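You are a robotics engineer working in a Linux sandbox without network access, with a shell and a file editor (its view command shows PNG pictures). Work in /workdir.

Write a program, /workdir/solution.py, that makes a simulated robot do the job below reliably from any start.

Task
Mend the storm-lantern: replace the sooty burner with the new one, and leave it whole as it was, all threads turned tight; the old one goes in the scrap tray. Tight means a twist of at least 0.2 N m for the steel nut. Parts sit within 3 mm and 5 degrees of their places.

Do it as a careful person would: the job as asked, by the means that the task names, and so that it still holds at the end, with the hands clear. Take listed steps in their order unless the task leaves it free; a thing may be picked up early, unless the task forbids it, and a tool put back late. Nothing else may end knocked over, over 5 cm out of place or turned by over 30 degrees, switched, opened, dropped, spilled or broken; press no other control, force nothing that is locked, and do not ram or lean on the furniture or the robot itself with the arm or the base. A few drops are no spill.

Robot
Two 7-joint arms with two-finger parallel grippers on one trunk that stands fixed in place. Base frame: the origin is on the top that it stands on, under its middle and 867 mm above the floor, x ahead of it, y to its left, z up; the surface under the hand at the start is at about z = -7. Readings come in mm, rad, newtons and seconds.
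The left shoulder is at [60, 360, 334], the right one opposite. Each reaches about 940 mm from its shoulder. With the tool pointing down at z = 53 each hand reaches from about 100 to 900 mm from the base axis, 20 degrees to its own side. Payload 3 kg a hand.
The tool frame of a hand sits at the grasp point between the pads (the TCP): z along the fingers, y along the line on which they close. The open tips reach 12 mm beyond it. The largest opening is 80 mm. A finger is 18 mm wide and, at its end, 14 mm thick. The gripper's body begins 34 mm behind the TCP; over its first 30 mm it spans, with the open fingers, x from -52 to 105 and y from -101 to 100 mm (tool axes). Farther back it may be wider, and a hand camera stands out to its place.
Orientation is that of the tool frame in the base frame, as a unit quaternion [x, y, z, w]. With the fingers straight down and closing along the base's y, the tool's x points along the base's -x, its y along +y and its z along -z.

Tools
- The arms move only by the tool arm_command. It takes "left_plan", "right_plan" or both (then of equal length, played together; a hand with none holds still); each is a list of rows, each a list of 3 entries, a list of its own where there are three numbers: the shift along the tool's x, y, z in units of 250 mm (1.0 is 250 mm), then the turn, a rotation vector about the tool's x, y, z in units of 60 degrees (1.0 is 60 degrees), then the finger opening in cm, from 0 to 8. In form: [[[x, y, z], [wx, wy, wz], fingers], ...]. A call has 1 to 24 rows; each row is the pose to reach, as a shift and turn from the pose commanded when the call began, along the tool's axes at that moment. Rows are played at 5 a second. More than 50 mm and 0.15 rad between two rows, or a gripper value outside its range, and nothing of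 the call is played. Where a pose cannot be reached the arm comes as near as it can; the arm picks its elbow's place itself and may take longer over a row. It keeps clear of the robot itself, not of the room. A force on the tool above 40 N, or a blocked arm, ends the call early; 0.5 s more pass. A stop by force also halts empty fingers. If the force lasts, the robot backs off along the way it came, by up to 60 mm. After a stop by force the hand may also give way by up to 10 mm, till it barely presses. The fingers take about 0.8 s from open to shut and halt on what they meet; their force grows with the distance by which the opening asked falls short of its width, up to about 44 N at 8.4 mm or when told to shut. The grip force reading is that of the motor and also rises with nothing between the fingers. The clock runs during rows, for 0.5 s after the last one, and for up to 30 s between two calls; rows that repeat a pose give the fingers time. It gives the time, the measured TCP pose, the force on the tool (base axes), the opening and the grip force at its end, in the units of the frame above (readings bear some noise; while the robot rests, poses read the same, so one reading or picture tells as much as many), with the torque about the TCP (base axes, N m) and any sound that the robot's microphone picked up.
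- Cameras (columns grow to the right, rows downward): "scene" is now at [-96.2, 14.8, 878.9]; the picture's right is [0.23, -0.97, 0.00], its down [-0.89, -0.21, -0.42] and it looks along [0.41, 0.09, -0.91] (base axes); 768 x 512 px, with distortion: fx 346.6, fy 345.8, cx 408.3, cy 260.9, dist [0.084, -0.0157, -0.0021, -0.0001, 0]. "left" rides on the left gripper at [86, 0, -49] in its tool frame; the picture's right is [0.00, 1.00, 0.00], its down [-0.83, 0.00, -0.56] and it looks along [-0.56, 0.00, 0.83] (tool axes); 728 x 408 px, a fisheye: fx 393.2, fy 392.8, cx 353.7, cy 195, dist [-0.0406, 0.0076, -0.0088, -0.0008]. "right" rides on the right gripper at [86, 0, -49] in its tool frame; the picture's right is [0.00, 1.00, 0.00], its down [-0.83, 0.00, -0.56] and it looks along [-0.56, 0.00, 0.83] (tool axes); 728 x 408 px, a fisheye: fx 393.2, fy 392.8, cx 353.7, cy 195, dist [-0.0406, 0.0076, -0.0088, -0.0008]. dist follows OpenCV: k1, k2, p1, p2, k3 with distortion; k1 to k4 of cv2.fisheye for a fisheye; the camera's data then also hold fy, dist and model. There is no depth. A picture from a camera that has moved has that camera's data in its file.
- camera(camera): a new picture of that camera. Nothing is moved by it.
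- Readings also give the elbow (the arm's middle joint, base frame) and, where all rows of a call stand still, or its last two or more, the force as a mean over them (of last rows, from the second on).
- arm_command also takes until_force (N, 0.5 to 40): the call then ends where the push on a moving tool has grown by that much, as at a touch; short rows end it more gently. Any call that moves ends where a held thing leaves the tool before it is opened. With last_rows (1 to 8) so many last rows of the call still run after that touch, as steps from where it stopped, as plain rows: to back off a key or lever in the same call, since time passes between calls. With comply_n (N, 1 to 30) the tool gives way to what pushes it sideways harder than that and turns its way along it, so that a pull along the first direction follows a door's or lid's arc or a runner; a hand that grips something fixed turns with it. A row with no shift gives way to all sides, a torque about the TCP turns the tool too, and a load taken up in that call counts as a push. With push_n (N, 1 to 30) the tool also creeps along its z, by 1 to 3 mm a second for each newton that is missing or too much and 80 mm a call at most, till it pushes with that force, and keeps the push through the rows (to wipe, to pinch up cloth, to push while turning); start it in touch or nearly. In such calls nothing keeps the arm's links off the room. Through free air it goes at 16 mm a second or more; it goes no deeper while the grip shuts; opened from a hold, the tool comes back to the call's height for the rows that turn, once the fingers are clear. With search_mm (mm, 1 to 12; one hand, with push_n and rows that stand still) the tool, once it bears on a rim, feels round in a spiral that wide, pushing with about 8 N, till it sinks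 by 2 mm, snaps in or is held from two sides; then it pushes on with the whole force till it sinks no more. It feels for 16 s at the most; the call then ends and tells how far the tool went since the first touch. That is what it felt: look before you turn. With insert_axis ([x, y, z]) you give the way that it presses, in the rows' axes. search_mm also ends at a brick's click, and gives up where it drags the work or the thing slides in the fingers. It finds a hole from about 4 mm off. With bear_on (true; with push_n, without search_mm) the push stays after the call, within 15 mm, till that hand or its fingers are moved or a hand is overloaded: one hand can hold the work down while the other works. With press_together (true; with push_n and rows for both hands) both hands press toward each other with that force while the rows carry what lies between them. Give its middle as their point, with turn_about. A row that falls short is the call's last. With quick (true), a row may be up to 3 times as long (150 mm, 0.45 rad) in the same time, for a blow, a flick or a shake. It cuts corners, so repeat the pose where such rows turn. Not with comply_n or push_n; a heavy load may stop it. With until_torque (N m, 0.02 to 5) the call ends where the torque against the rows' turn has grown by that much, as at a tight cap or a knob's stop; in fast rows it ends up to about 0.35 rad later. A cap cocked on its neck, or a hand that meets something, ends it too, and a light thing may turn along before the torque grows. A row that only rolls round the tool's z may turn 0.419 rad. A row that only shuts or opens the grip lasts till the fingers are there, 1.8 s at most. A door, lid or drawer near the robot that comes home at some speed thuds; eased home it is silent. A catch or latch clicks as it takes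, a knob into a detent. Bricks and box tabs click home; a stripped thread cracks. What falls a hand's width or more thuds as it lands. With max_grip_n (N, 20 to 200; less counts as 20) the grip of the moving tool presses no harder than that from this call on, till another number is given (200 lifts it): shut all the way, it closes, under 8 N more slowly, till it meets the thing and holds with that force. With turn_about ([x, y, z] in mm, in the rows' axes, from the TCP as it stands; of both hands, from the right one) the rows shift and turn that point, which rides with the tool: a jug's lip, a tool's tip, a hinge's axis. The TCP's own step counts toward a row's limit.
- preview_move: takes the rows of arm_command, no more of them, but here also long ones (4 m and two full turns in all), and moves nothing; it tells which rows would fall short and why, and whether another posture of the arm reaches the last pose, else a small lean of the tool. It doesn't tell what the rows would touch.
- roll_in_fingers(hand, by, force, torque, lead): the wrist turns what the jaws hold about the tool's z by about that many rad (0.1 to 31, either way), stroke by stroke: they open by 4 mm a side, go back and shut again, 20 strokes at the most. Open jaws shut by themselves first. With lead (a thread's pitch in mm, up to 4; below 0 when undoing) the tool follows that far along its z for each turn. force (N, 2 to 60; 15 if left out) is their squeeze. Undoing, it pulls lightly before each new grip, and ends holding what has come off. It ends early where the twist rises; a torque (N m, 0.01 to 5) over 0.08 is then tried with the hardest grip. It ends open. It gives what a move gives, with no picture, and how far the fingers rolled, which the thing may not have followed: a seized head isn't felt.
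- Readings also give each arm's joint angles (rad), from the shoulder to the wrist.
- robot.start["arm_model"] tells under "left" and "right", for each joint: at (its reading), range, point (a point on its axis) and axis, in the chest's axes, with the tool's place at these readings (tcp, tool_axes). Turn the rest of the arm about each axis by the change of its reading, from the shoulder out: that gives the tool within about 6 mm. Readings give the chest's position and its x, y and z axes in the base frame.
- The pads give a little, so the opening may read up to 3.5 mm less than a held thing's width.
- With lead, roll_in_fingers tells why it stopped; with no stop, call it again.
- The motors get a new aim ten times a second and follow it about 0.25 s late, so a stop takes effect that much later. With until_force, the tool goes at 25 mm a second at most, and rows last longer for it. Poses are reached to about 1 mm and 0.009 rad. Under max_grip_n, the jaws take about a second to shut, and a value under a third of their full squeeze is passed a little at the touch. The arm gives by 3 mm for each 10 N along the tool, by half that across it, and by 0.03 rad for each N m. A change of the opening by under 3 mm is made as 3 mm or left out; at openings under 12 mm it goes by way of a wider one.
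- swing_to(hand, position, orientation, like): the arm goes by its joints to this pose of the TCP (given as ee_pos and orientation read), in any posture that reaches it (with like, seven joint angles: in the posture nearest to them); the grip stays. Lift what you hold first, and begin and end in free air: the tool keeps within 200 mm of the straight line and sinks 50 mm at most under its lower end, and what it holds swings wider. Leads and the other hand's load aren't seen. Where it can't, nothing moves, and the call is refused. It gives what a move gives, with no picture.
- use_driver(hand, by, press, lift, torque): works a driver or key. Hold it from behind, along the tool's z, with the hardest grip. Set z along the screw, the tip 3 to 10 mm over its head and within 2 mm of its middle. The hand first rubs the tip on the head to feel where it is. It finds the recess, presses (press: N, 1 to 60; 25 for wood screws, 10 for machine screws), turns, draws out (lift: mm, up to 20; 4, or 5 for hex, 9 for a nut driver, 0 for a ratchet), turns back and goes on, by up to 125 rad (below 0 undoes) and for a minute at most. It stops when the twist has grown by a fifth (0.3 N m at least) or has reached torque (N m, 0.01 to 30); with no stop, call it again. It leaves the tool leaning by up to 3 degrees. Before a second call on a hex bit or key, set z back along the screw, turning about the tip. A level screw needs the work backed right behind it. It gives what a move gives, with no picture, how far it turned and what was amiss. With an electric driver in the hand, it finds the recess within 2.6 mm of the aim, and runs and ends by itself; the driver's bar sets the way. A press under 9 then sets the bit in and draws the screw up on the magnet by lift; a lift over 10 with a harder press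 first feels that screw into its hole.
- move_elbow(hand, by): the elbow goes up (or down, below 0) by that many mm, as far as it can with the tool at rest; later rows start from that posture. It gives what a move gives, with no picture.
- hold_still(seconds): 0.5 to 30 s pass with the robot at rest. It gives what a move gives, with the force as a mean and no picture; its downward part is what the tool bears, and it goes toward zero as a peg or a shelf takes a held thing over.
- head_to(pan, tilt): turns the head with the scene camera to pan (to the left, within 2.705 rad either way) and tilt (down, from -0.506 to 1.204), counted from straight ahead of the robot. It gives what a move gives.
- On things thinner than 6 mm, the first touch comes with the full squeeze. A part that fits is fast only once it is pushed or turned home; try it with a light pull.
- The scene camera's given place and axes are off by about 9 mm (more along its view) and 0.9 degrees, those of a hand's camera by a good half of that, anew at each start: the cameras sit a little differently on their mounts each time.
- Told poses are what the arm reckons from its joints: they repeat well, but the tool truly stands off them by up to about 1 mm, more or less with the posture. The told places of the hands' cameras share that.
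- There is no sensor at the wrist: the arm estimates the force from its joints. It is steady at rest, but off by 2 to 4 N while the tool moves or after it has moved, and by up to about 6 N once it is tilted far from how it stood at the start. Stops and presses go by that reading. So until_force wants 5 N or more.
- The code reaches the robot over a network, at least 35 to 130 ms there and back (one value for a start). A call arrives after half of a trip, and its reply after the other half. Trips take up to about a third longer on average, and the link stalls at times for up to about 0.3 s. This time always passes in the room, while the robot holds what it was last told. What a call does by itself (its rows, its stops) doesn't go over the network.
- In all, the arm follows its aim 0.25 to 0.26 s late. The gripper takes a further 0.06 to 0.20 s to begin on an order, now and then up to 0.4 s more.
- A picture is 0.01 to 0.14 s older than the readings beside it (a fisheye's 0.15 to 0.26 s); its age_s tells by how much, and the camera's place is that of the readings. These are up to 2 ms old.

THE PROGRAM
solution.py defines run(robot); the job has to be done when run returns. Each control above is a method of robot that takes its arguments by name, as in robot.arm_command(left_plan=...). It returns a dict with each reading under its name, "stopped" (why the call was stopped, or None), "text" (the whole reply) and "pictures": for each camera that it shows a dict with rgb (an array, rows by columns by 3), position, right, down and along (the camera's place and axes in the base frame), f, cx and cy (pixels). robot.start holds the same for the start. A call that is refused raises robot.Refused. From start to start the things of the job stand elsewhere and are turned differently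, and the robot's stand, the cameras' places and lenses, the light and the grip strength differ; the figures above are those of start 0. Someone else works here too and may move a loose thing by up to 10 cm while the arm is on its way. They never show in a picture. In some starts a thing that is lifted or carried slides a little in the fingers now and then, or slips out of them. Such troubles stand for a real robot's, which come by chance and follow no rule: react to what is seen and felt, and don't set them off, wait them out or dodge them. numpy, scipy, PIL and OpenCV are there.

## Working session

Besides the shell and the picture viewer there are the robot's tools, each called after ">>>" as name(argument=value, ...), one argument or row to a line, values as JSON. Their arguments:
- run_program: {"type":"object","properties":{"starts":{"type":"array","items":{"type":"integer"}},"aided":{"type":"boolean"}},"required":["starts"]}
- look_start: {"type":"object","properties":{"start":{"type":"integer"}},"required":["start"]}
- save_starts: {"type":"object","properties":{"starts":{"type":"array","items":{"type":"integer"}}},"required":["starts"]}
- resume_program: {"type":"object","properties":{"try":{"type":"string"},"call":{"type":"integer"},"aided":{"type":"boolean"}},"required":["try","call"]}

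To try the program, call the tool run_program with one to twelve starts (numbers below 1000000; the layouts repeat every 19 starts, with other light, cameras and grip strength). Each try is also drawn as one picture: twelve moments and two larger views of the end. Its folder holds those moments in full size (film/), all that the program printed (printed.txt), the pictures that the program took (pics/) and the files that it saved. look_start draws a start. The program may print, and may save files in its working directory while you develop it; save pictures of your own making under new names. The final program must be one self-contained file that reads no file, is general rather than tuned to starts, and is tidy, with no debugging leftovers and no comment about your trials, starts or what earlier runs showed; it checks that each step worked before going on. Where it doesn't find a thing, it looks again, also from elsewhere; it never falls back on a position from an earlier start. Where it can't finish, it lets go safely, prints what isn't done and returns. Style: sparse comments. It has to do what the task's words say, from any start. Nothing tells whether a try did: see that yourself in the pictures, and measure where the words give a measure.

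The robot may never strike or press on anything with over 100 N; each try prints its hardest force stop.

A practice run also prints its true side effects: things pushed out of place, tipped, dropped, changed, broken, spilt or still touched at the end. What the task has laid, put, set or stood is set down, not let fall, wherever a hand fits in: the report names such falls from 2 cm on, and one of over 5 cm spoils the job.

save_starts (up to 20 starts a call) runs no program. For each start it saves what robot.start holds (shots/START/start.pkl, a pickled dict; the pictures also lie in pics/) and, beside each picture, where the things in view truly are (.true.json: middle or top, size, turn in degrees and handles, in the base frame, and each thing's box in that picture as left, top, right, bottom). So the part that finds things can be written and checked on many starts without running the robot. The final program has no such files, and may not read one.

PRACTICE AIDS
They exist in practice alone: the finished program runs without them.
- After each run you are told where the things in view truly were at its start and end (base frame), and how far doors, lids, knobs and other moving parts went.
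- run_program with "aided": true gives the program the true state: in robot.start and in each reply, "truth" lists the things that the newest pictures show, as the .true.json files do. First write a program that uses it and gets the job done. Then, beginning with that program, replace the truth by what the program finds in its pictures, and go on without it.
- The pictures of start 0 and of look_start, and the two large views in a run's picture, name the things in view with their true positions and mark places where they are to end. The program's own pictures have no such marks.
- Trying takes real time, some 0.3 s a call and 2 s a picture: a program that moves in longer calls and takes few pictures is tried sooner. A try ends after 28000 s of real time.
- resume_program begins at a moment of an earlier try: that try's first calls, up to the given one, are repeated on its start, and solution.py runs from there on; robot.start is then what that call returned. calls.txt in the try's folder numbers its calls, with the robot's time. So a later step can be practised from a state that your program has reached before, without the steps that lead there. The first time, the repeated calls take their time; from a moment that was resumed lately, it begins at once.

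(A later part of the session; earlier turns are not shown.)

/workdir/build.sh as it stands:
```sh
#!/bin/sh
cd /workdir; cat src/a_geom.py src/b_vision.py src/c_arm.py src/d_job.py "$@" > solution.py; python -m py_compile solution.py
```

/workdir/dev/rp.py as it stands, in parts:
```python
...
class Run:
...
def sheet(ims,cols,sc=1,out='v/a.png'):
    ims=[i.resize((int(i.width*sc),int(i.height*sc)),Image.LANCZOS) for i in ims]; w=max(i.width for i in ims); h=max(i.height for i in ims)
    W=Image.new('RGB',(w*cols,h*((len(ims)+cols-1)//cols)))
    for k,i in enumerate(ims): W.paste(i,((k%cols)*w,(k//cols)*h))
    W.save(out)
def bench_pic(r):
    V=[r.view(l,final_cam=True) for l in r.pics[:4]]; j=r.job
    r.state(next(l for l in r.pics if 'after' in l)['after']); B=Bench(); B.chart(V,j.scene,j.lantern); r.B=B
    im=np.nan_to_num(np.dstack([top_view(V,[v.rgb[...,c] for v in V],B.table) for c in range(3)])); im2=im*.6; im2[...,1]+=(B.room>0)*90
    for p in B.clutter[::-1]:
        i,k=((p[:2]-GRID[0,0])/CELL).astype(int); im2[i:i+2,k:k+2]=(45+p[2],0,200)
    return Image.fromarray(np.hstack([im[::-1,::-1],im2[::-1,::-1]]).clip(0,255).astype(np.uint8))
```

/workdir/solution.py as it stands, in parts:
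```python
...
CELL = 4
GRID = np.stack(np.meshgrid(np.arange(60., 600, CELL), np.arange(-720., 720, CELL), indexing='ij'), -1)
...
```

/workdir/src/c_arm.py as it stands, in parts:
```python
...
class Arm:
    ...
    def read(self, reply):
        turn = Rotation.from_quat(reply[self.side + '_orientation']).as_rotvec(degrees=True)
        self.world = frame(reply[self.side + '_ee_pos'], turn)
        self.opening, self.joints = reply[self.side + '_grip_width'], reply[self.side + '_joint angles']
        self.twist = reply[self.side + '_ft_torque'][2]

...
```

```bash
cd /workdir && cat pl.sh && cat dev/hook.py && ls runs | tail -20 && ls runs/016_start36 && cat dev/t6.py && cat dev/rp.py
```

```text
#!/bin/sh
grep -v '^ *$' runs/$1/log.txt | sed "s/'hardest press[^']*',* *//; s/'stops so far[^']*',* *//; s/'stopped in row [0-9]* ([a-z]* hand): the force on the tool changed by.*/TOUCH/; s/stopped in row//" | grep -v '\[\]$' | sed 's/  */ /g; s/\[ /[/g; s/ \]/]/g' | cut -c1-${2:-210}


# ======== dev hook
import pickle, time, traceback
np.set_printoptions(precision=1, suppress=True, linewidth=220)
LOG, STATE = [], dict(truth=[], clock=0, t0=time.time())
NAMES = {'lantern': ('red lantern tank', 92.7), 'hood': ('red lantern hood', 21.5), 'nut': ('steel nut', 7.5), 'chimney': ('glass chimney', 55), 'sooty burner': ('sooty burner', 23), 'new burner': ('new burner', 23), 'scrap tray': ('scrap tray', 11)}
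def err(t):
    n, h = NAMES[t.name]
    if t.pose is None: return t.name + ' None'
    c = carry(t.world, UP * h)
    ts = sorted([x for x in STATE['truth'] if x['name'] == n and 'centre' in x], key=lambda x: norm(c - x['centre']))
    if not ts: return '%s at %s y%.1f t%.0f' % (t.name, c, bearing(t.world[:3, 0]), t.tilt)
    x = ts[0]
    return '%s %s err %s' % (t.name, np.array(x['centre'], int), c - x['centre']) + ('' if t.round else ' yaw %d e%.1f' % (x['yaw'], wrap(bearing(t.world[:3, 0]) - x['yaw'], 180))) + (' tilt %.0f/%d' % (t.tilt, x.get('tilt', 0)) if t.tilt > .6 or x.get('tilt') else '')
import builtins
OUT = open('log.txt', 'w')
def print(*a): builtins.print(*a, file=OUT, flush=True)
def say(*a): print('%6.1f' % STATE['clock'], *a)
class Spy:
    def __init__(s, r): s.r, s.start, s.Refused, s.n = r, r.start, r.Refused, 0
    def __getattr__(s, name):
        def call(**k):
            s.n += 1
            try: rep = getattr(s.r, name)(**k)
            except s.Refused as e: say('REFUSED', name, str(e)[:150]); raise
            if rep.get('truth'): STATE['truth'] = rep['truth']
            STATE['clock'] = rep.get('clock', STATE['clock']); STATE['n'] = s.n
            if name == 'arm_command':
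                side = 'left' if 'left_plan' in k else 'right'
                LOG.append(dict(kind='call', n=s.n, side=side, args=k, rep={a: b for a, b in rep.items() if a != 'pictures'}))
                extra = [l for l in rep['text'].split('\n') if not l.startswith(('clock', 'left_', 'right_', 'chest', 'head ', 'left joints', 'right joints', 'hardest press', 'stops so far'))]
                if extra or rep['stopped']: say('   #%d' % s.n, side, np.array(rep[side + '_ee_pos']), 'f', rep[side + '_wrist_force'], [e[:110] for e in extra])
            if name == 'swing_to': say('   swing', k['hand'][0], np.array(rep[k['hand'] + '_joint angles']), np.array(rep[k['hand'] + '_ee_pos'], int), rep['stopped'] or '')
            if name == 'preview_move' and 'fall short' in rep['text']: say('   preview', rep['text'][:200].replace('\n', ' '))
            return rep
        return call
def wrap_method(cls, name, after):
    old = getattr(cls, name)
    def new(self, *a, **k):
        out = None
        try:
            out = old(self, *a, **k)
            return out
        finally:
            try: after(self, out, *a, **k)
            except Exception: traceback.print_exc()
    setattr(cls, name, new)
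def state():
    j = STATE['job']
    return [(t.name, t.pose, getattr(t.base, 'name', getattr(t.base, 'side', None)), t.lost) for t in j.things]
def on_snap(arm, v):
    STATE['view'] = v
    LOG.append(dict(kind='pic', n=STATE['n'], side=arm.side, lens={k: x for k, x in v.lens.items() if k != 'rgb'}, tool=v.tool, camera=arm.camera.pose, opening=arm.opening, truth=STATE['truth'], before=state()))
def on_watch(j, out, arm, t, *a, **k):
    v = [STATE['view']]; [l for l in LOG if l['kind'] == 'pic'][-1]['after'] = state()
    ts = list(dict.fromkeys([x for x in (t.base, t, arm.load) if isinstance(x, Thing)]))
    say('  watch #%d' % STATE['n'], arm.side[0], ' | '.join('%s s%.2f' % (err(x), match(v, x, [x] + j.others(x))) + (' rel %s' % carry(x.pose, UP * x.height) if x.base else '') for x in ts))
wrap_method(Arm, 'snap', on_snap)
wrap_method(Handler, 'watch', on_watch)
wrap_method(Handler, '__init__', lambda j, o, *a: STATE.update(job=j))
wrap_method(Handler, 'inspect', lambda j, o, t, *a: say(' inspect #%d' % STATE['n'], o, err(t), 's%.2f' % match([STATE['view']], t, [t] + j.others(t))))
wrap_method(Repair, 'calibrate', lambda j, o, arm: say(' calibrated', arm.side, arm.camera.pose[:3, 3], rotvec(arm.camera.pose), err(j.lantern)))
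wrap_method(Repair, 'attempt', lambda j, o, step: say('DONE #%d' % STATE['n'], getattr(step, 'func', step).__name__, [getattr(a, 'name', a) for a in getattr(step, 'args', [])], 'real %.0f' % (time.time() - STATE['t0'])))
wrap_method(Bench, 'chart', lambda b, o, *a: LOG.append(dict(kind='bench', **vars(b))))
def on_grip(arm, o, part, *a):
    rep = [l for l in LOG if l['kind'] == 'call'][-1]['rep']
    say('  grip #%d' % STATE['n'], arm.side[0], arm.world[:3, 3], 'off', (arm.world - arm.aim)[:3, 3], 'yaw %.0f lean %.0f' % (arm.polar(arm.world)[5], norm(arm.polar(arm.world)[3:5])), 'w', arm.opening, 'gf', rep[arm.side + '_finger_force'], 'f', np.array(rep[arm.side + '_wrist_force']), 'elb %.0f' % rep[arm.side + '_elbow'][2], err(part))
wrap_method(Arm, 'grip', on_grip)
wrap_method(Arm, 'revolve', lambda arm, o, angle, *a, **k: arm.opening < 28 and say('  turn', angle, 'w', arm.opening, 'tz', arm.twist, [(int(x['centre'][2]), int(x['yaw'])) for x in STATE['truth'] if x['name'] in ('steel nut', 'red lantern tank')]))
plain_run = run
def run(robot):
    try:
        plain_run(Spy(robot))
    except Exception:
        print(traceback.format_exc())
    finally:
        pickle.dump(LOG, open('log.pkl', 'wb'))
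014_start11
014_start5
015_start11
015_start15
015_start16
015_start2
015_start27
015_start4
016_start19
016_start21
016_start22
016_start23
016_start25
016_start26
016_start28
016_start29
016_start31
016_start34
016_start35
016_start36
calls.txt
film
film.png
log.pkl
log.txt
pics
printed.txt
solution.py
exec(open('dev/rp.py').read())
np.set_printoptions(precision=2, suppress=True, linewidth=200)
r=Run(sys.argv[1]); want=list(map(int,sys.argv[2:]))
for l in r.log:
    if l['kind']=='call' and l['n'] in want:
        a=r.job.arms[l['side']=='right']; a.read(l['rep']); c,f,o=a.posture(a.world); ax=a.world[:3,2]
        print(l['n'],a.world[:3,3].round(),'axis',ax,'q',np.array(a.joints),'elb',np.round(l['rep'][l['side']+'_elbow']),'model c',(c+a.shoulder).round(),'span %.0f q6 %.2f'%(norm(c),np.arctan2(f@o,f@ax)),'strain %.1f'%a.strain(a.world))
import pickle, glob, sys, time
exec(''.join(open('src/'+f).read() for f in ('a_geom.py','b_vision.py','c_arm.py','d_job.py')))
from PIL import Image, ImageDraw
np.set_printoptions(precision=1, suppress=True, linewidth=200)
class Run:
    def __init__(s, name):
        s.log=pickle.load(open(f'runs/{name}/log.pkl','rb')); s.pics=[l for l in s.log if l['kind']=='pic']
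        fs=sorted([f for f in glob.glob(f'runs/{name}/pics/*.png') if '/000_' not in f],key=lambda f:int(f.split('/')[-1].split('_')[0]))
        for l,f in zip(s.pics,fs): l['file']=f
        if len(fs)!=len(s.pics): print('pics',len(fs),len(s.pics))
        class R: start=pickle.load(open('shots/1/start.pkl','rb'))
        s.job=Repair(R); s.by={l['n']:l for l in s.pics}
        for l in s.log:
            if l['kind']=='bench': vars(s.job.bench).update(l)
    def state(s, st):
        j=s.job
        for t,(n,p,b,lost) in zip(j.things,st):
            t.pose,t.lost=p,lost; t.base={None:None,'lantern':j.lantern,'left':j.arms[0],'right':j.arms[1]}[b]
    def view(s, l, when='before', final_cam=False):
        l=s.by[l] if isinstance(l,int) else l
        a=s.job.arms[l['side']=='right']; a.world=l['tool']; a.camera.pose=[p for p in s.pics if p['side']==l['side']][-1]['camera'] if final_cam else l['camera']
        s.state(l.get(when,l['before'])); s.arm=a
        for b in s.job.arms: b.load=next((t for t in s.job.things if t.base is b),None)
        rgb=cv2.imdecode(l['png'],1) if 'png' in l else np.array(Image.open(l['file']).convert('RGB'))
        v=View(dict(l['lens'],rgb=rgb),l['tool'],a.camera,l['opening']); v.l=l; return v
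    def draw(s, v, things=None, rot=True):
        im=v.lens['rgb'].copy()
        for t in things if things is not None else s.job.scene:
            _,uv,nm,pt=outline(v,t,s.job.scene); _,w=nearest_edges(v,uv,nm,pt,1.5)
            for p,x in zip(uv,w): cv2.circle(im,tuple(np.round(p).astype(int)),1,(int(255*(1-x)),int(255*x),0),-1)
        return Image.fromarray(im).rotate(180*rot)
def sheet(ims,cols,sc=1,out='v/a.png'):
    ims=[i.resize((int(i.width*sc),int(i.height*sc)),Image.LANCZOS) for i in ims]; w=max(i.width for i in ims); h=max(i.height for i in ims)
    W=Image.new('RGB',(w*cols,h*((len(ims)+cols-1)//cols)))
    for k,i in enumerate(ims): W.paste(i,((k%cols)*w,(k//cols)*h))
    W.save(out)
def bench_pic(r):
    V=[r.view(l,final_cam=True) for l in r.pics[:4]]; j=r.job
    r.state(next(l for l in r.pics if 'after' in l)['after']); B=Bench(); B.chart(V,j.scene,j.lantern); r.B=B
    im=np.nan_to_num(np.dstack([top_view(V,[v.rgb[...,c] for v in V],B.table) for c in range(3)])); im2=im*.6; im2[...,1]+=(B.room>0)*90
    for p in B.clutter[::-1]:
        i,k=((p[:2]-GRID[0,0])/CELL).astype(int); im2[i:i+2,k:k+2]=(45+p[2],0,200)
    return Image.fromarray(np.hstack([im[::-1,::-1],im2[::-1,::-1]]).clip(0,255).astype(np.uint8))
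```

```bash
cd /workdir && for s in 19 21 22 23 25 26 28 29 31 34 35 36; do echo "== $s"; ./pl.sh 016_start$s 190 | grep -E 'Trying|Stopped|leant|blocked|preview' | cut -c1-190 | uniq -c | head -30; done
```

```text
== 19
      6 Trying again: the arm would have to twist
== 21
      1 Trying again: the arm would have to twist
== 22
      1 Trying again: the arm would have to twist
      1  544.0 #330 left [323. 360.2 95.8] f [-1.0, -0.4, -0.5] ['the left forearm leant on something, up to 15 N', ' 5 (left hand): the arm was blocked; the commanded pose is now the measured one']
      1 Trying again: 5 (left hand): the arm was blocked; the commanded pose is now the measured one
      1  549.2 #331 left [323.5 360.4 214.5] f [-0.1, -1.3, -0.9] ['the left forearm leant on something, up to 9 N']
== 23
      1 Trying again: the nut left the fingers
      1 Trying again: the arm would have to twist
      1 Trying again: something lies under the hood
     13 Trying again: there is no room for the hood
      1 Stopped: it went wrong too often. Not done: take the hood off; take the chimney off; put the sooty burner in the scrap tray; fit the new burner; fit the chimney; fit the hood; put a nut on a
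     14 Trying again: there is no room for the hood
== 25
      1 Trying again: the lantern has moved
== 26
      1 Trying again: the arm would have to twist
      1 Trying again: something lies under the nut
      1 Trying again: the sooty burner left the fingers
      1 Trying again: 10 (right hand): the force on the tool passed its limit at 79 N (the readings are from after the stop); the commanded pose is now the measured one
      1 Trying again: 8 (right hand): the force on the tool passed its limit at 43 N (the readings are from after the stop); the commanded pose is now the measured one
      1 Trying again: 17 (right hand): the force on the tool passed its limit at 46 N (the readings are from after the stop); the commanded pose is now the measured one
      1 Trying again: the sooty burner is not where it was
      9 Trying again: no hand can get at the sooty burner
      1 Stopped: it went wrong too often. Not done: put the sooty burner in the scrap tray; fit the new burner; fit the chimney; fit the hood; put a nut on and run it down; put a nut on and run it d
== 28
      1 Trying again: the hand met something
      1 Trying again: the lantern has moved
== 29
      1 Trying again: 6 (left hand): the force on the tool passed its limit at 40 N (the readings are from after the stop); the commanded pose is now the measured one
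      1 Trying again: the hand met something
== 31
      2 Trying again: the arm would have to twist
      1 Trying again: the lantern is not where it was
      1 Trying again: the hand met something
      1 Trying again: the nut has not followed its thread
      1 Trying again: the hand met something
      1 Trying again: 12 (left hand): the held thing left the tool; the commanded pose is now the measured one
      1 Trying again: the lantern is not where it was
      1 Trying again: the lantern has moved
      1 Trying again: 10 (left hand): the held thing left the tool; the commanded pose is now the measured one
      1 Trying again: the lantern is not where it was
== 34
      3 Trying again: the arm would have to twist
      1 Trying again: 7 (right hand): the force on the tool passed its limit at 40 N (the readings are from after the stop); the commanded pose is now the measured one
== 35
      1 Trying again: 5 (right hand): the force on the tool passed its limit at 63 N (the readings are from after the stop); the commanded pose is now the measured one
      1 Trying again: 7 (right hand): the force on the tool passed its limit at 40 N (the readings are from after the stop); the commanded pose is now the measured one
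      1 Trying again: 3 (right hand): the force on the tool passed its limit at 49 N (the readings are from after the stop); the commanded pose is now the measured one
      1 Trying again: 4 (right hand): the force on the tool passed its limit at 64 N (the readings are from after the stop); the commanded pose is now the measured one
== 36
      1 Trying again: the chimney did not go into its place
      1 Trying again: 17 (left hand): the force on the tool passed its limit at 58 N (the readings are from after the stop); the commanded pose is now the measured one
      1 Trying again: 14 (right hand): the force on the tool passed its limit at 78 N (the readings are from after the stop); the commanded pose is now the measured one
      1 Trying again: 15 (left hand): the force on the tool passed its limit at 49 N (the readings are from after the stop); the commanded pose is now the measured one
      1  807.7 #494 right [571.8 -230.4 29.9] f [1.8, -1.4, -1.8] ['the right forearm leant on something, up to 13 N']
      1  808.8 #495 right [570.9 -230.2 28.3] f [0.3, -2.0, -1.0] ['the right forearm leant on something, up to 30 N']
      1  809.8 #496 right [572.4 -229.2 28.4] f [-1.4, -0.3, -1.7] ['the right forearm leant on something, up to 46 N', ' 2 (right hand): the arm was blocked (forearm on something outside); the comm
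      1 Trying again: 2 (right hand): the arm was blocked (forearm on something outside); the commanded pose is now the measured one
      1 Trying again: no hand can get at the hood
      1  811.1 #497 right [571.5 -229.6 68.] f [-1.0, -0.9, 0.0] ['the right forearm leant on something, up to 12 N']
      1  815.3 #498 right [377.4 -769.2 450.2] f [1.4, -2.1, -2.8] ['the right wrist leant on something, up to 5 N']
      1 Trying again: 17 (left hand): the force on the tool passed its limit at 48 N (the readings are from after the stop); the commanded pose is now the measured one
      1 Trying again: 15 (right hand): the force on the tool passed its limit at 142 N (the readings are from after the stop); the commanded pose is now the measured one
      1 Trying again: 15 (left hand): the force on the tool passed its limit at 68 N (the readings are from after the stop); the commanded pose is now the measured one
      1  853.1 #516 right [569.9 -231.5 29.1] f [0.4, -0.2, 0.8] ['the right forearm leant on something, up to 8 N']
      1  855.1 #517 right [564.7 -232.4 36.2] f [-1.0, -0.7, -2.0] ['the right forearm leant on something, up to 55 N', ' 4 (right hand): the arm was blocked (forearm on something outside); the comm
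      1 Trying again: 4 (right hand): the arm was blocked (forearm on something outside); the commanded pose is now the measured one
      1 Trying again: no hand can get at the hood
      1 Trying again: 17 (left hand): the force on the tool passed its limit at 64 N (the readings are from after the stop); the commanded pose is now the measured one
```

```bash
cd /workdir && ./pl.sh 016_start36 200 | grep -v '  turn' | awk '/chimney did not go/{f=1} {a[NR]=$0} f&&!s{s=NR} END{for(i=s-22;i<s+34;i++)print a[i]}'
```

```text
 634.7 DONE #392 install ['new burner'] real 1068
 645.8 watch #397 r chimney [396 95 45] err [-0.8 -0.3 0.1] s0.65
 652.0 grip #400 r [395. 94.9 90.4] off [-0.3 0.2 -0.7] yaw 6 lean 0 w 54.9 gf 19.6 f [1.4 -1.7 -1.2] elb 584 chimney [396 95 45] err [-0.8 -0.3 0.1]
 658.4 watch #404 r lantern [250 9 92] err [-0.4 -0.6 -0.7] yaw -65 e-0.3 s0.63 | chimney [250 9 254] err [0.5 -0.8 1.5] s0.47 rel [-0.8 0.4 -1.7]
 661.4 watch #406 r lantern [250 9 92] err [-0. -0.7 -0.7] yaw -65 e0.0 s0.57 | chimney [249 9 121] err [1.1 -0.7 1.8] s0.55 rel [-1.1 0.3 -3.]
 666.9 #409 right [251.7 8.5 148.7] f [1.4, -1.9, -1.5] [TOUCH
 668.5 watch #411 r lantern [250 9 92] err [-0.2 -0.4 -0.8] yaw -65 e0.1 s0.56 | chimney [250 9 119] err [0.3 -0.7 2.8] tilt 0/1 s0.60 rel [-1. 0.3 -3.4]
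 673.9 #415 right [249.7 9.4 155.6] f [2.3, -0.4, -1.5] [TOUCH
 675.2 watch #417 r lantern [250 9 92] err [-0. -0.3 -0.8] yaw -65 e0.0 s0.56 | chimney [248 10 119] err [1.1 -0.4 2.8] tilt 1/1 s0.61 rel [-0.8 0.3 -3.7]
 681.3 #421 right [252.1 9. 148.5] f [0.1, 0.7, -1.5] [TOUCH
 683.0 watch #423 r lantern [250 9 92] err [-0.2 -0.5 -0.8] yaw -65 e0.1 s0.57 | chimney [250 9 119] err [0.6 -0.7 2.4] tilt 0/1 s0.61 rel [-1.3 0.3 -3.5]
 689.3 #427 right [250. 7.9 148.2] f [-0.3, -0.7, -1.9] [TOUCH
 691.0 watch #429 r lantern [250 9 92] err [-0.3 -0.4 -0.8] yaw -65 e-0.1 s0.55 | chimney [249 8 119] err [0.2 -0.4 2.4] s0.60 rel [-1. 0.3 -3.2]
 696.4 #432 right [251.6 9.7 148.3] f [0.1, -1.8, -1.5] [TOUCH
 698.0 watch #434 r lantern [250 9 92] err [-0.1 -0.5 -0.8] yaw -65 e0.1 s0.56 | chimney [250 10 119] err [0.5 -1. 2.2] tilt 0/1 s0.61 rel [-0.9 0.3 -3.1]
 704.3 #438 right [249.6 9.3 148.2] f [-1.0, -1.5, -0.4] [TOUCH
 706.0 watch #440 r lantern [250 9 92] err [-0.2 -0.4 -0.9] yaw -65 e0.0 s0.56 | chimney [248 10 120] err [1.1 -1.1 1.6] tilt 1/0 s0.61 rel [-0.7 0.3 -2.9]
 711.3 #443 right [252.2 7.8 148.3] f [0.7, 0.0, -1.1] [TOUCH
 713.0 watch #445 r lantern [250 9 92] err [-0.4 -0.4 -0.9] yaw -65 e-0.0 s0.56 | chimney [251 9 120] err [0.2 -1. 1.9] s0.61 rel [-0.9 0.4 -3.2]
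 723.1 watch #450 r chimney [396 96 113] err [-0.4 -0. 0.9] tilt 1/1 s0.56 rel [-0.1 0.3 -2.5]
 728.2 #452 right [395.9 95.6 90.4] f [1.0, -1.7, -1.9] [TOUCH
 731.3 watch #455 r chimney [396 97 45] err [0.1 -0.8 0.1] s0.63
Trying again: the chimney did not go into its place
 736.1 watch #457 r chimney [396 97 45] err [-0.4 -0.8 0.1] s0.65
 742.3 grip #460 r [395.8 95.9 91.7] off [0.2 -0.1 0.6] yaw 6 lean 1 w 55.4 gf 20.1 f [0.5 -1.9 -0.8] elb 584 chimney [396 96 45] err [-0.4 0.2 0.1]
 748.7 watch #464 r lantern [250 9 92] err [-0.7 0.2 -0.9] yaw -65 e-0.3 s0.61 | chimney [250 9 253] err [-0.3 -0.7 0.] tilt 1/1 s0.45 rel [0.6 0.4 1.1]
 751.6 watch #466 r lantern [250 9 92] err [-0.2 -0.4 -0.9] yaw -65 e0.1 s0.57 | chimney [249 10 121] err [0.4 -0.5 0.3] s0.51 rel [0.6 0.3 0.6]
 758.3 #470 right [249.5 9.7 149.7] f [2.1, -1.3, -0.7] [TOUCH
 760.9 watch #473 r lantern [250 9 92] err [-0.3 -0.3 -0.8] yaw -65 e0.0 s0.59 | chimney [249 10 103] err [0.4 -0.1 0.2] s0.58 rel [0.9 -0.1 150.7]
 760.9 DONE #473 install ['chimney'] real 1290
 772.6 swing r [0.5 -0.5 -1.2 1.9 -0.4 1.5 0.1] [380 -770 449] 
 776.8 #478 left [564.3 374. 307.] f [0.5, 0.1, -1.2] [' 17 (left hand): the force on the tool passed its limit at 58 N (the readings are from after the']
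Trying again: 17 (left hand): the force on the tool passed its limit at 58 N (the readings are from after the stop); the commanded pose is now the measured one
 780.9 swing l [0.5 -0.5 -1.2 1.9 -0.5 1.5 0.1] [379 770 449] 
 784.3 #481 right [564.5 -390. 176.1] f [0.9, 0.8, -1.9] [' 14 (right hand): the force on the tool passed its limit at 78 N (the readings are from after th']
Trying again: 14 (right hand): the force on the tool passed its limit at 78 N (the readings are from after the stop); the commanded pose is now the measured one
 788.6 swing r [0.5 -0.5 -1.2 1.9 -0.4 1.4 0.1] [379 -769 450] 
 792.7 #484 left [568.2 443.7 320.9] f [-2.0, 4.6, -2.2] [' 15 (left hand): the force on the tool passed its limit at 49 N (the readings are from after the']
Trying again: 15 (left hand): the force on the tool passed its limit at 49 N (the readings are from after the stop); the commanded pose is now the measured one
 796.6 swing l [0.6 -0.6 -1.2 1.9 -0.5 1.5 0.2] [380 769 450] 
 803.7 swing r [0.5 0.4 -0.2 2. -0.3 1.2 -0.5] [573 -226 147] 
 805.4 watch #492 r hood [565 -241 12] err [-0.6 0.1 -0.7] yaw -120 e-0.0 s0.80
 807.7 #494 right [571.8 -230.4 29.9] f [1.8, -1.4, -1.8] ['the right forearm leant on something, up to 13 N']
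 808.8 #495 right [570.9 -230.2 28.3] f [0.3, -2.0, -1.0] ['the right forearm leant on something, up to 30 N']
 809.8 #496 right [572.4 -229.2 28.4] f [-1.4, -0.3, -1.7] ['the right forearm leant on something, up to 46 N', ' 2 (right hand): the arm was blocked (forearm on something outside); the commanded pose
Trying again: 2 (right hand): the arm was blocked (forearm on something outside); the commanded pose is now the measured one
Trying again: no hand can get at the hood
 811.1 #497 right [571.5 -229.6 68.] f [-1.0, -0.9, 0.0] ['the right forearm leant on something, up to 12 N']
 815.3 #498 right [377.4 -769.2 450.2] f [1.4, -2.1, -2.8] ['the right wrist leant on something, up to 5 N']
 817.1 swing r [0.5 -0.5 -1.2 1.9 -0.4 1.4 0.1] [379 -769 449] 
 821.2 #500 left [565.2 374.8 304.9] f [-3.3, 3.7, 0.7] [' 17 (left hand): the force on the tool passed its limit at 48 N (the readings are from after the']
Trying again: 17 (left hand): the force on the tool passed its limit at 48 N (the readings are from after the stop); the commanded pose is now the measured one
 825.4 swing l [0.6 -0.5 -1.2 1.9 -0.5 1.5 0.2] [380 770 450] 
 829.0 #503 right [566.3 -351.6 149.] f [-2.0, -1.3, -0.7] [' 15 (right hand): the force on the tool passed its limit at 142 N (the readings are from after t']
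Trying again: 15 (right hand): the force on the tool passed its limit at 142 N (the readings are from after the stop); the commanded pose is now the measured one
 833.4 swing r [0.5 -0.5 -1.2 1.9 -0.4 1.4 0.1] [380 -769 449] 
```

View /workdir/runs/016_start36/film.png

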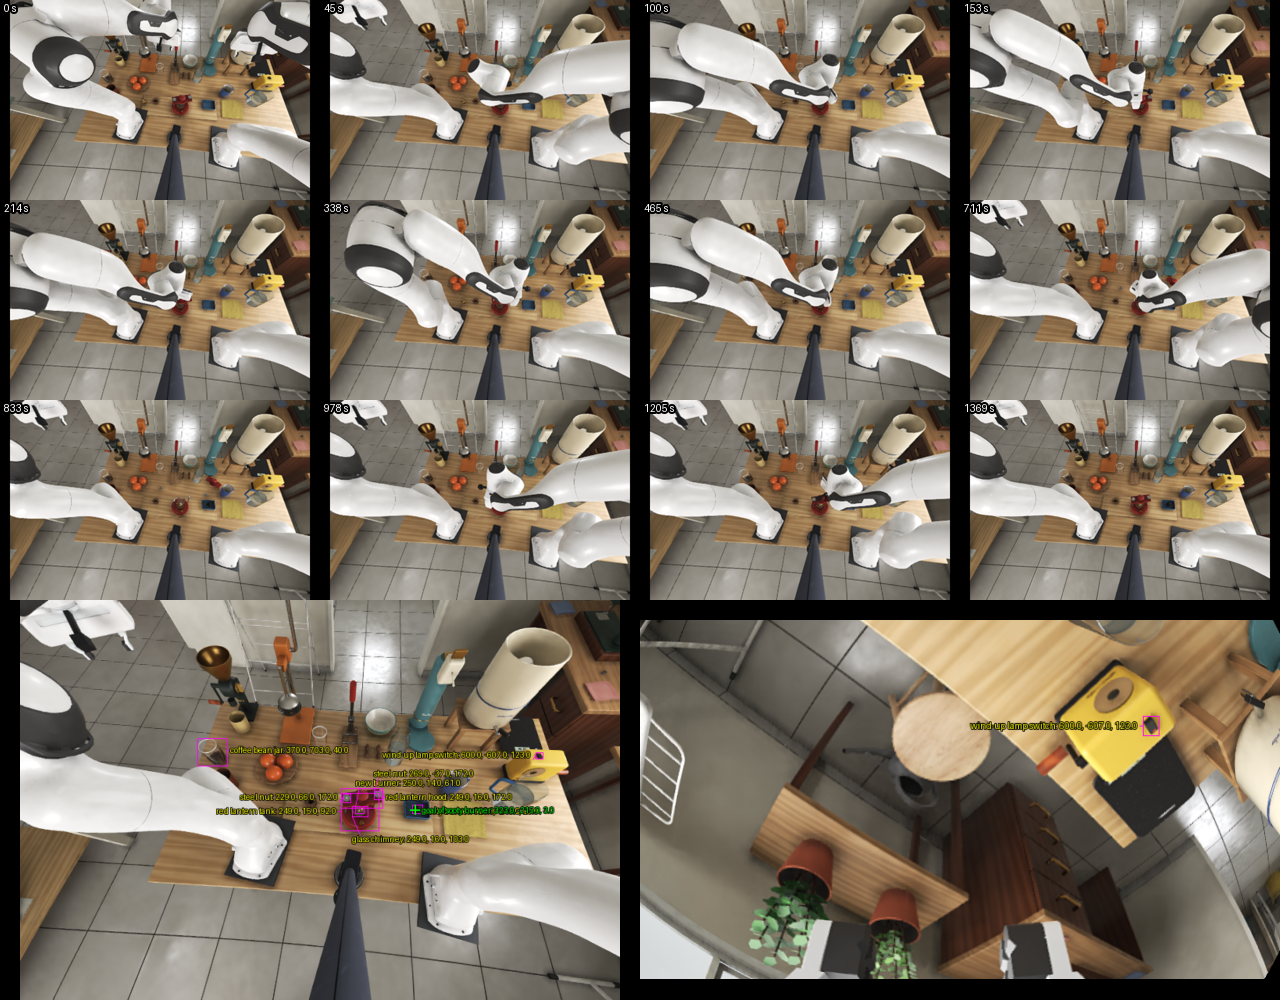

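```bash
cd /workdir && cat > dev/t7.py <<'E'
exec(open('dev/rp.py').read())
ims=[]
for s in sys.argv[2:]:
    r=Run(f'{sys.argv[1]}_start{s}'); im=bench_pic(r); ImageDraw.Draw(im).text((2,2),s,fill=(255,255,0)); ims.append(im)
sheet(ims,1,2)
E
python3 dev/t7.py 016 36 23 26 35 34
```

```text
(no output)
```

View /workdir/v/a.png

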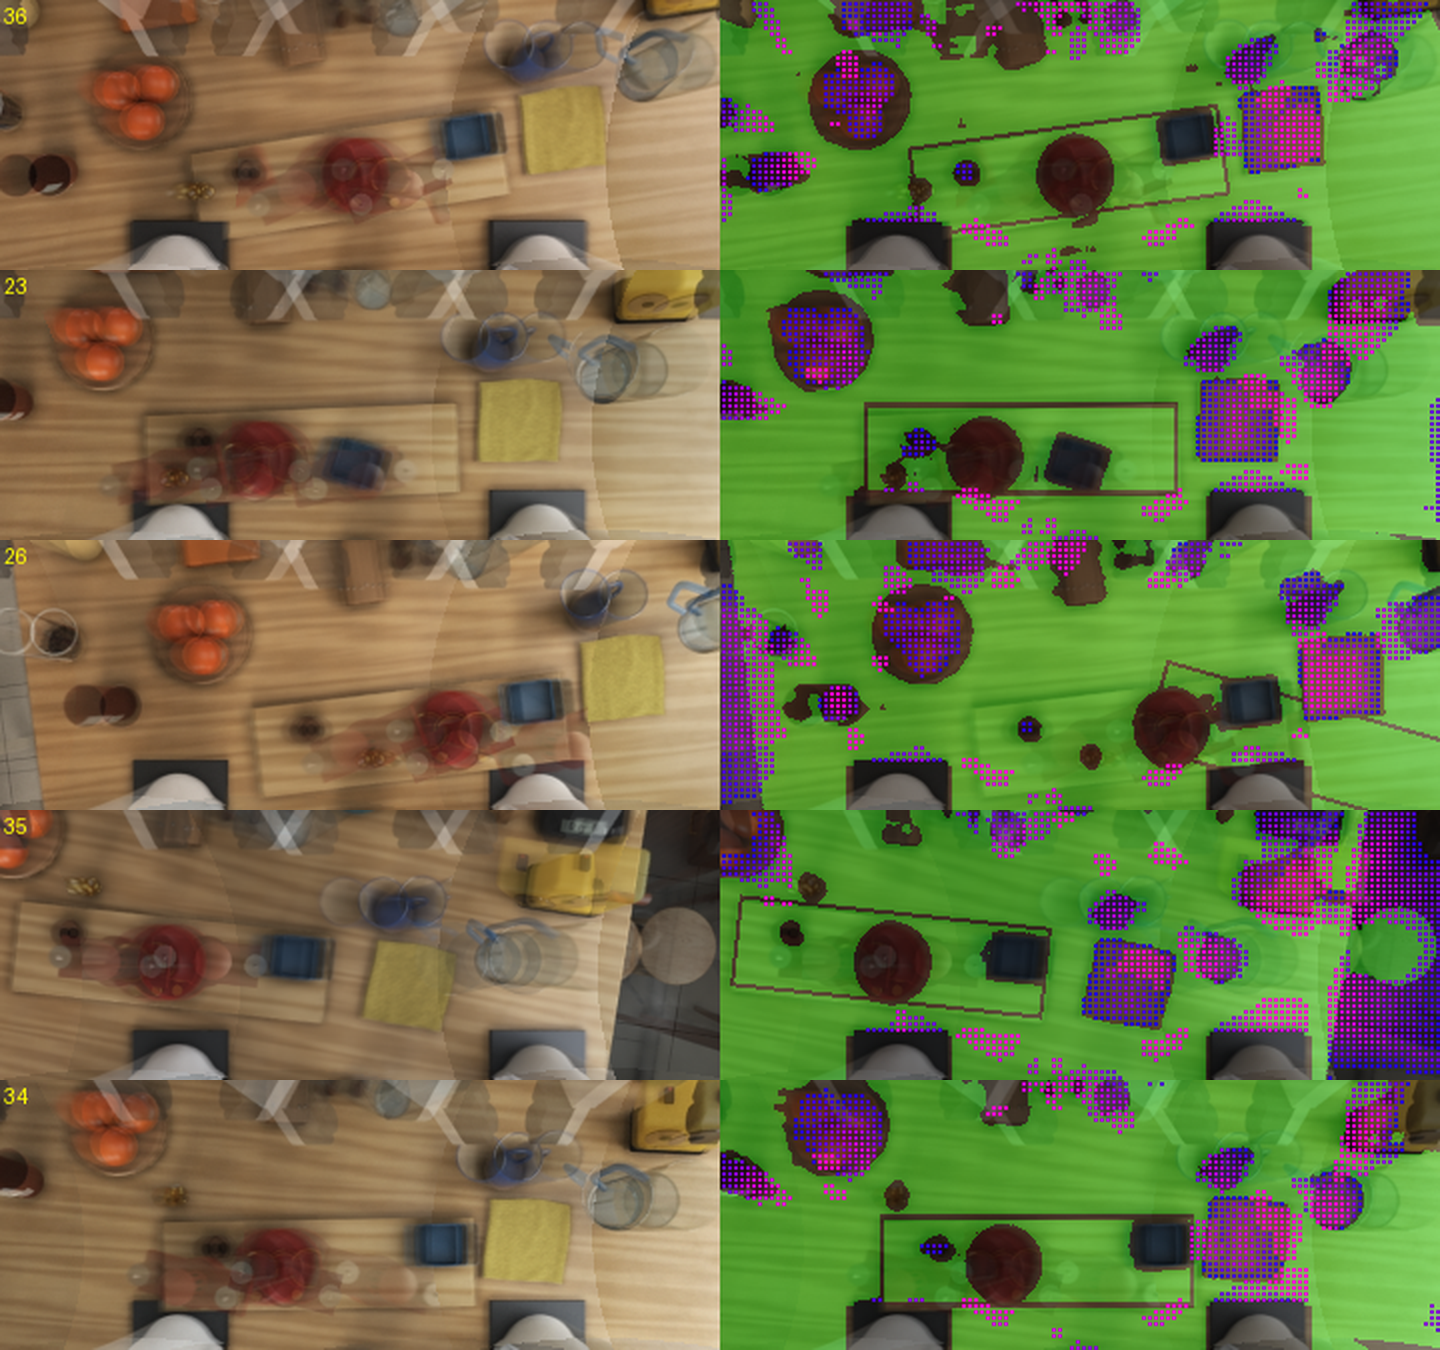

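```bash
cd /workdir && ./pl.sh 016_start36 220 | grep -v '  turn' | grep -E 'hood|DONE' | head -30; echo; ./pl.sh 016_start23 220 | grep -v '  turn' | grep -B12 -A14 'nut left the fingers'; echo;  ./pl.sh 016_start23 220 | grep -B12 -A3 'something lies'
```

```text
 128.5 DONE #78 get_bearings [] real 233
 278.7 DONE #168 unscrew ['nut'] real 506
 296.2 DONE #180 remove ['nut'] real 538
 445.4 DONE #268 unscrew ['nut'] real 789
 461.0 DONE #278 remove ['nut'] real 815
 464.9 watch #282 l lantern [250 9 92] err [-0. 0.1 -0.5] yaw -65 e0.2 s0.73 | hood [250 9 172] err [0.1 0.1 0.1] yaw -65 e-0.1 s0.71 rel [-0.1 -0.2 168.3]
 466.7 watch #284 l lantern [250 9 92] err [0. 0. -0.5] yaw -65 e0.4 s0.71 | hood [250 9 172] err [0.3 -0. -0.] yaw -65 e0.0 s0.63 rel [-0.2 -0.2 168.2]
 472.4 grip #287 l [250.2 8.7 167.4] off [-0.1 -0.3 0.4] yaw -65 lean 0 w 65.1 gf 27.7 f [-0.1 0.7 -0.4] elb 658 hood [250 9 172] err [0.3 -0. -0.] yaw -65 e0.0
 482.4 watch #293 l hood [564 -240 81] err [-0.2 -0.2 -0.] yaw -120 e-0.0 s0.62 rel [0.1 0.1 0.5]
 489.9 watch #298 l hood [565 -241 12] err [-0.8 -0.7 -0.6] yaw -120 e-0.0 s0.65
 489.9 DONE #298 remove ['hood'] real 861
 521.9 DONE #320 remove ['chimney'] real 914
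 554.8 DONE #342 scrap [] real 960
 634.7 DONE #392 install ['new burner'] real 1068
 760.9 DONE #473 install ['chimney'] real 1290
 805.4 watch #492 r hood [565 -241 12] err [-0.6 0.1 -0.7] yaw -120 e-0.0 s0.80
Trying again: no hand can get at the hood
 850.8 watch #514 r hood [565 -241 12] err [-0.6 -0.2 -0.7] yaw -120 e0.1 s0.80
Trying again: no hand can get at the hood
 880.4 watch #528 r hood [565 -241 12] err [-0.9 -0.2 -0.8] yaw -120 e-0.1 s0.75
 887.4 grip #533 r [563.7 -241.6 6.3] off [-0.4 -0.4 0.1] yaw 60 lean 0 w 65.1 gf 27.0 f [2. -1.9 -0.5] elb 557 hood [564 -240 12] err [0.1 -1.2 -0.8] yaw -120 e-0.1
 899.5 watch #541 r lantern [250 9 92] err [-0.9 -0.5 -0.8] yaw -65 e0.3 s0.78 | hood [250 9 243] err [-0.1 -0.6 -0.1] yaw -65 e0.2 tilt 1/0 s0.65 rel [-0.6 -0. -0.2]
 901.2 watch #543 r lantern [250 9 92] err [-0.5 -0.4 -0.8] yaw -65 e0.2 s0.73 | hood [249 8 208] err [0.3 -0. -0.6] yaw -65 e0.2 tilt 0/1 s0.66 rel [-0.5 -0. -0.1]
 911.5 watch #550 r lantern [250 9 92] err [-0.5 -0.6 -0.9] yaw -65 e0.1 s0.76 | hood [250 10 172] err [-0.3 -0.7 -0.7] yaw -65 e0.2 s0.77 rel [0.7 -0.5 167.8]
 911.5 DONE #550 install ['hood'] real 1464
1073.2 DONE #649 run_down ['nut'] real 1721
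1240.0 DONE #748 run_down ['nut'] real 2010
1304.2 DONE #808 tighten ['nut'] real 2253
1361.4 DONE #856 tighten ['nut'] real 2409
1361.4 DONE #856 <lambda> [] real 2409

 223.5 turn 296 w 25.8 tz -0.05 [(95, -78), (179, -40), (175, -78)]
 229.5 watch #140 r lantern [223 190 95] err [0.9 -0.6 -0.2] yaw -78 e0.5 s0.64 | nut [211 244 179] err [1. -0.8 0.3] s0.67 rel [55.2 -0. 185.2]
 236.5 grip #145 r [212.1 243.5 187.1] off [0.1 0.3 -0.2] yaw -27 lean 0 w 25.8 gf 26.6 f [0.2 1.6 0.3] elb 591 nut [211 244 179] err [1. -0.8 0.3]
 240.6 turn 296 w 25.8 tz 0.04 [(95, -77), (180, -105), (175, -77)]
 247.3 watch #150 r lantern [223 190 95] err [0.5 -0.4 -0.2] yaw -77 e-0.4 s0.65 | nut [211 244 180] err [0.7 -0.7 -0.1] s0.70 rel [55. -0.2 185.8]
 254.1 grip #155 r [212. 243.4 187.8] off [0.3 0.1 -0.1] yaw -27 lean 0 w 25.8 gf 26.7 f [-1. 0.2 -0.9] elb 591 nut [211 244 180] err [0.7 -0.7 -0.1]
 257.5 turn 296 w 25.8 tz 0.0 [(95, -77), (181, -168), (175, -77)]
 263.6 watch #160 r lantern [223 190 95] err [0.3 -0.3 -0.2] yaw -77 e-0.6 s0.65 | nut [211 244 181] err [0.7 -0.5 -0.3] s0.71 rel [55. -0.2 186.6]
 270.3 grip #165 r [211.9 243.6 188.3] off [0.2 0.1 -0.4] yaw -27 lean 0 w 26.1 gf 26.5 f [-0.8 1.4 -0.4] elb 590 nut [211 244 181] err [0.7 -0.5 -0.3]
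 273.7 turn 296 w 26.1 tz 0.07 [(95, -77), (182, 128), (175, -77)]
 275.4 DONE #167 unscrew ['nut'] real 446
 278.9 #168 right [212. 243.4 238.3] f [0.5, 1.9, -0.7] [' 3 (right hand): the held thing left the tool; the commanded pose is now the measured one']
Trying again: the nut left the fingers
 287.4 swing r [1. 0.2 0.3 1.6 -0.1 1.3 -1.1] [211 243 397] 
 288.5 inspect #175 True nut [211 244 181] err [94.7 460.4 -174.6] tilt 90/0 s0.65
 288.5 DONE #175 remove ['nut'] real 467
 295.4 watch #178 r lantern [223 190 95] err [0.3 -0.7 -0.3] yaw -77 e-0.2 s0.66 | nut [235 137 175] err [0.8 -1.3 -0.2] s0.71 rel [-55. -0.2 180.7]
 302.3 grip #183 r [235.9 135.8 182.3] off [0.1 0.1 -0.5] yaw -32 lean 0 w 25.5 gf 46.2 f [-0.4 1. -0.3] elb 633 nut [235 137 175] err [0.8 -1.3 -0.2]
 305.7 turn 296 w 25.5 tz -0.09 [(95, -77), (181, 135), (176, -141)]
 311.6 watch #188 r lantern [223 190 95] err [0.3 -0.8 -0.3] yaw -77 e0.1 s0.66 | nut [235 136 176] err [1. -0.4 -0.4] s0.72 rel [-55.1 -0.2 181.6]
 318.5 grip #193 r [235.5 135.6 183.6] off [-0.5 -0. 0.] yaw -32 lean 0 w 25.8 gf 26.4 f [-0.3 0.8 -0.6] elb 633 nut [235 136 176] err [1. -0.4 -0.4]
 321.8 turn 296 w 25.8 tz -0.02 [(95, -77), (181, 135), (177, 155)]
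 328.0 watch #198 r lantern [223 190 95] err [0.7 -0.7 -0.3] yaw -77 e-0.2 s0.67 | nut [235 136 177] err [1.2 -0.4 -0.6] s0.70 rel [-55.1 -0.2 182.4]
 334.9 grip #203 r [236.3 135.4 184.5] off [0.1 -0.2 0.1] yaw -33 lean 0 w 26.1 gf 26.2 f [-0.9 1.1 -0.1] elb 633 nut [235 136 177] err [1.2 -0.4 -0.6]
 338.2 turn 296 w 26.1 tz 0.05 [(95, -77), (181, 135), (178, 92)]
 344.6 watch #208 r lantern [223 190 95] err [0.7 -1.1 -0.3] yaw -77 e0.1 s0.63 | nut [235 136 178] err [1.5 -0.7 -1.] s0.67 rel [-55.1 -0.3 183.1]
 351.4 grip #213 r [236.6 135.1 184.5] off [0.1 -0.2 -0.5] yaw -32 lean 0 w 26.4 gf 27.0 f [-0.6 0.5 -1.3] elb 632 nut [235 136 178] err [1.5 -0.7 -1.]

 435.5 swing r [0.2 0.3 0.6 2.4 -0.4 0.5 -0.9] [371 24 110] 
 436.5 watch #263 r nut [371 25 72] err [0.3 -0.8 -0.9] s0.72 rel [-0.5 -0. 0.2]
 441.1 #265 right [372.2 23.7 8.6] f [1.1, 3.0, -0.7] [TOUCH
 443.7 watch #268 r nut [372 25 1] err [0.1 -0.7 -0.8] s0.57
 443.7 DONE #268 remove ['nut'] real 754
 450.3 swing r [1.1 0.2 0.2 2.1 -0. 0.9 -0.5] [225 186 258] 
 451.3 watch #275 r lantern [225 187 95] err [0.9 -0.8 -0.4] yaw -76 e0.2 s0.73 | hood [225 187 175] err [0.8 -0.7 -0.4] yaw -76 e0.3 s0.74 rel [0.1 0. 167.8]
 452.9 watch #277 r lantern [225 187 95] err [0.6 -0.8 -0.5] yaw -76 e0.4 s0.74 | hood [225 187 175] err [0.5 -0.7 -0.5] yaw -76 e0.4 s0.75 rel [0.1 0. 167.7]
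 458.9 grip #281 r [225.4 186.4 169.7] off [-0.1 0.1 0.2] yaw 104 lean 0 w 65.0 gf 27.1 f [-0.7 1.5 -0.2] elb 613 hood [224 187 175] err [1.5 -0.7 -0.5] yaw -76 e0.4
 465.3 #284 right [419.8 311.6 219.5] f [-0.8, 1.1, -2.0] ['heard: thud']
 467.1 watch #287 r hood [419 317 84] err [0.8 -3.6 6.1] yaw -90 e0.0 tilt 1/19 s0.12 rel [-0.9 0.1 -5.5]
 471.5 #289 right [419.9 312.3 9.4] f [0.0, 1.4, 0.6] [TOUCH
Trying again: something lies under the hood
Trying again: there is no room for the hood
Trying again: there is no room for the hood
Trying again: there is no room for the hood
```

```bash
cd /workdir && cat > dev/t7.py <<'E'
exec(open('dev/rp.py').read())
ims=[]
for s in sys.argv[2:]:
    r=Run(f'{sys.argv[1]}_start{s}'); B=r.job.bench
    im=np.zeros((*GRID.shape[:2],3)); im[...,1]=np.minimum(B.room*3,255)+(B.room>0)*30
    for p in B.clutter[::-1]:
        i,k=((p[:2]-GRID[0,0])/CELL).astype(int); im[i:i+2,k:k+2]=(45+p[2],0,200)
    im=Image.fromarray(im[::-1,::-1].clip(0,255).astype(np.uint8)); ImageDraw.Draw(im).text((2,2),s,fill=(255,255,0)); ims.append(im)
sheet(ims,2,2)
E
python3 dev/t7.py 016 36 23 26 35 34 19 21 22 25 28 29 31; diff <(./build.sh dev/hook.py; cat solution.py) runs/016_start36/solution.py | head
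```

```text
(no output)
```

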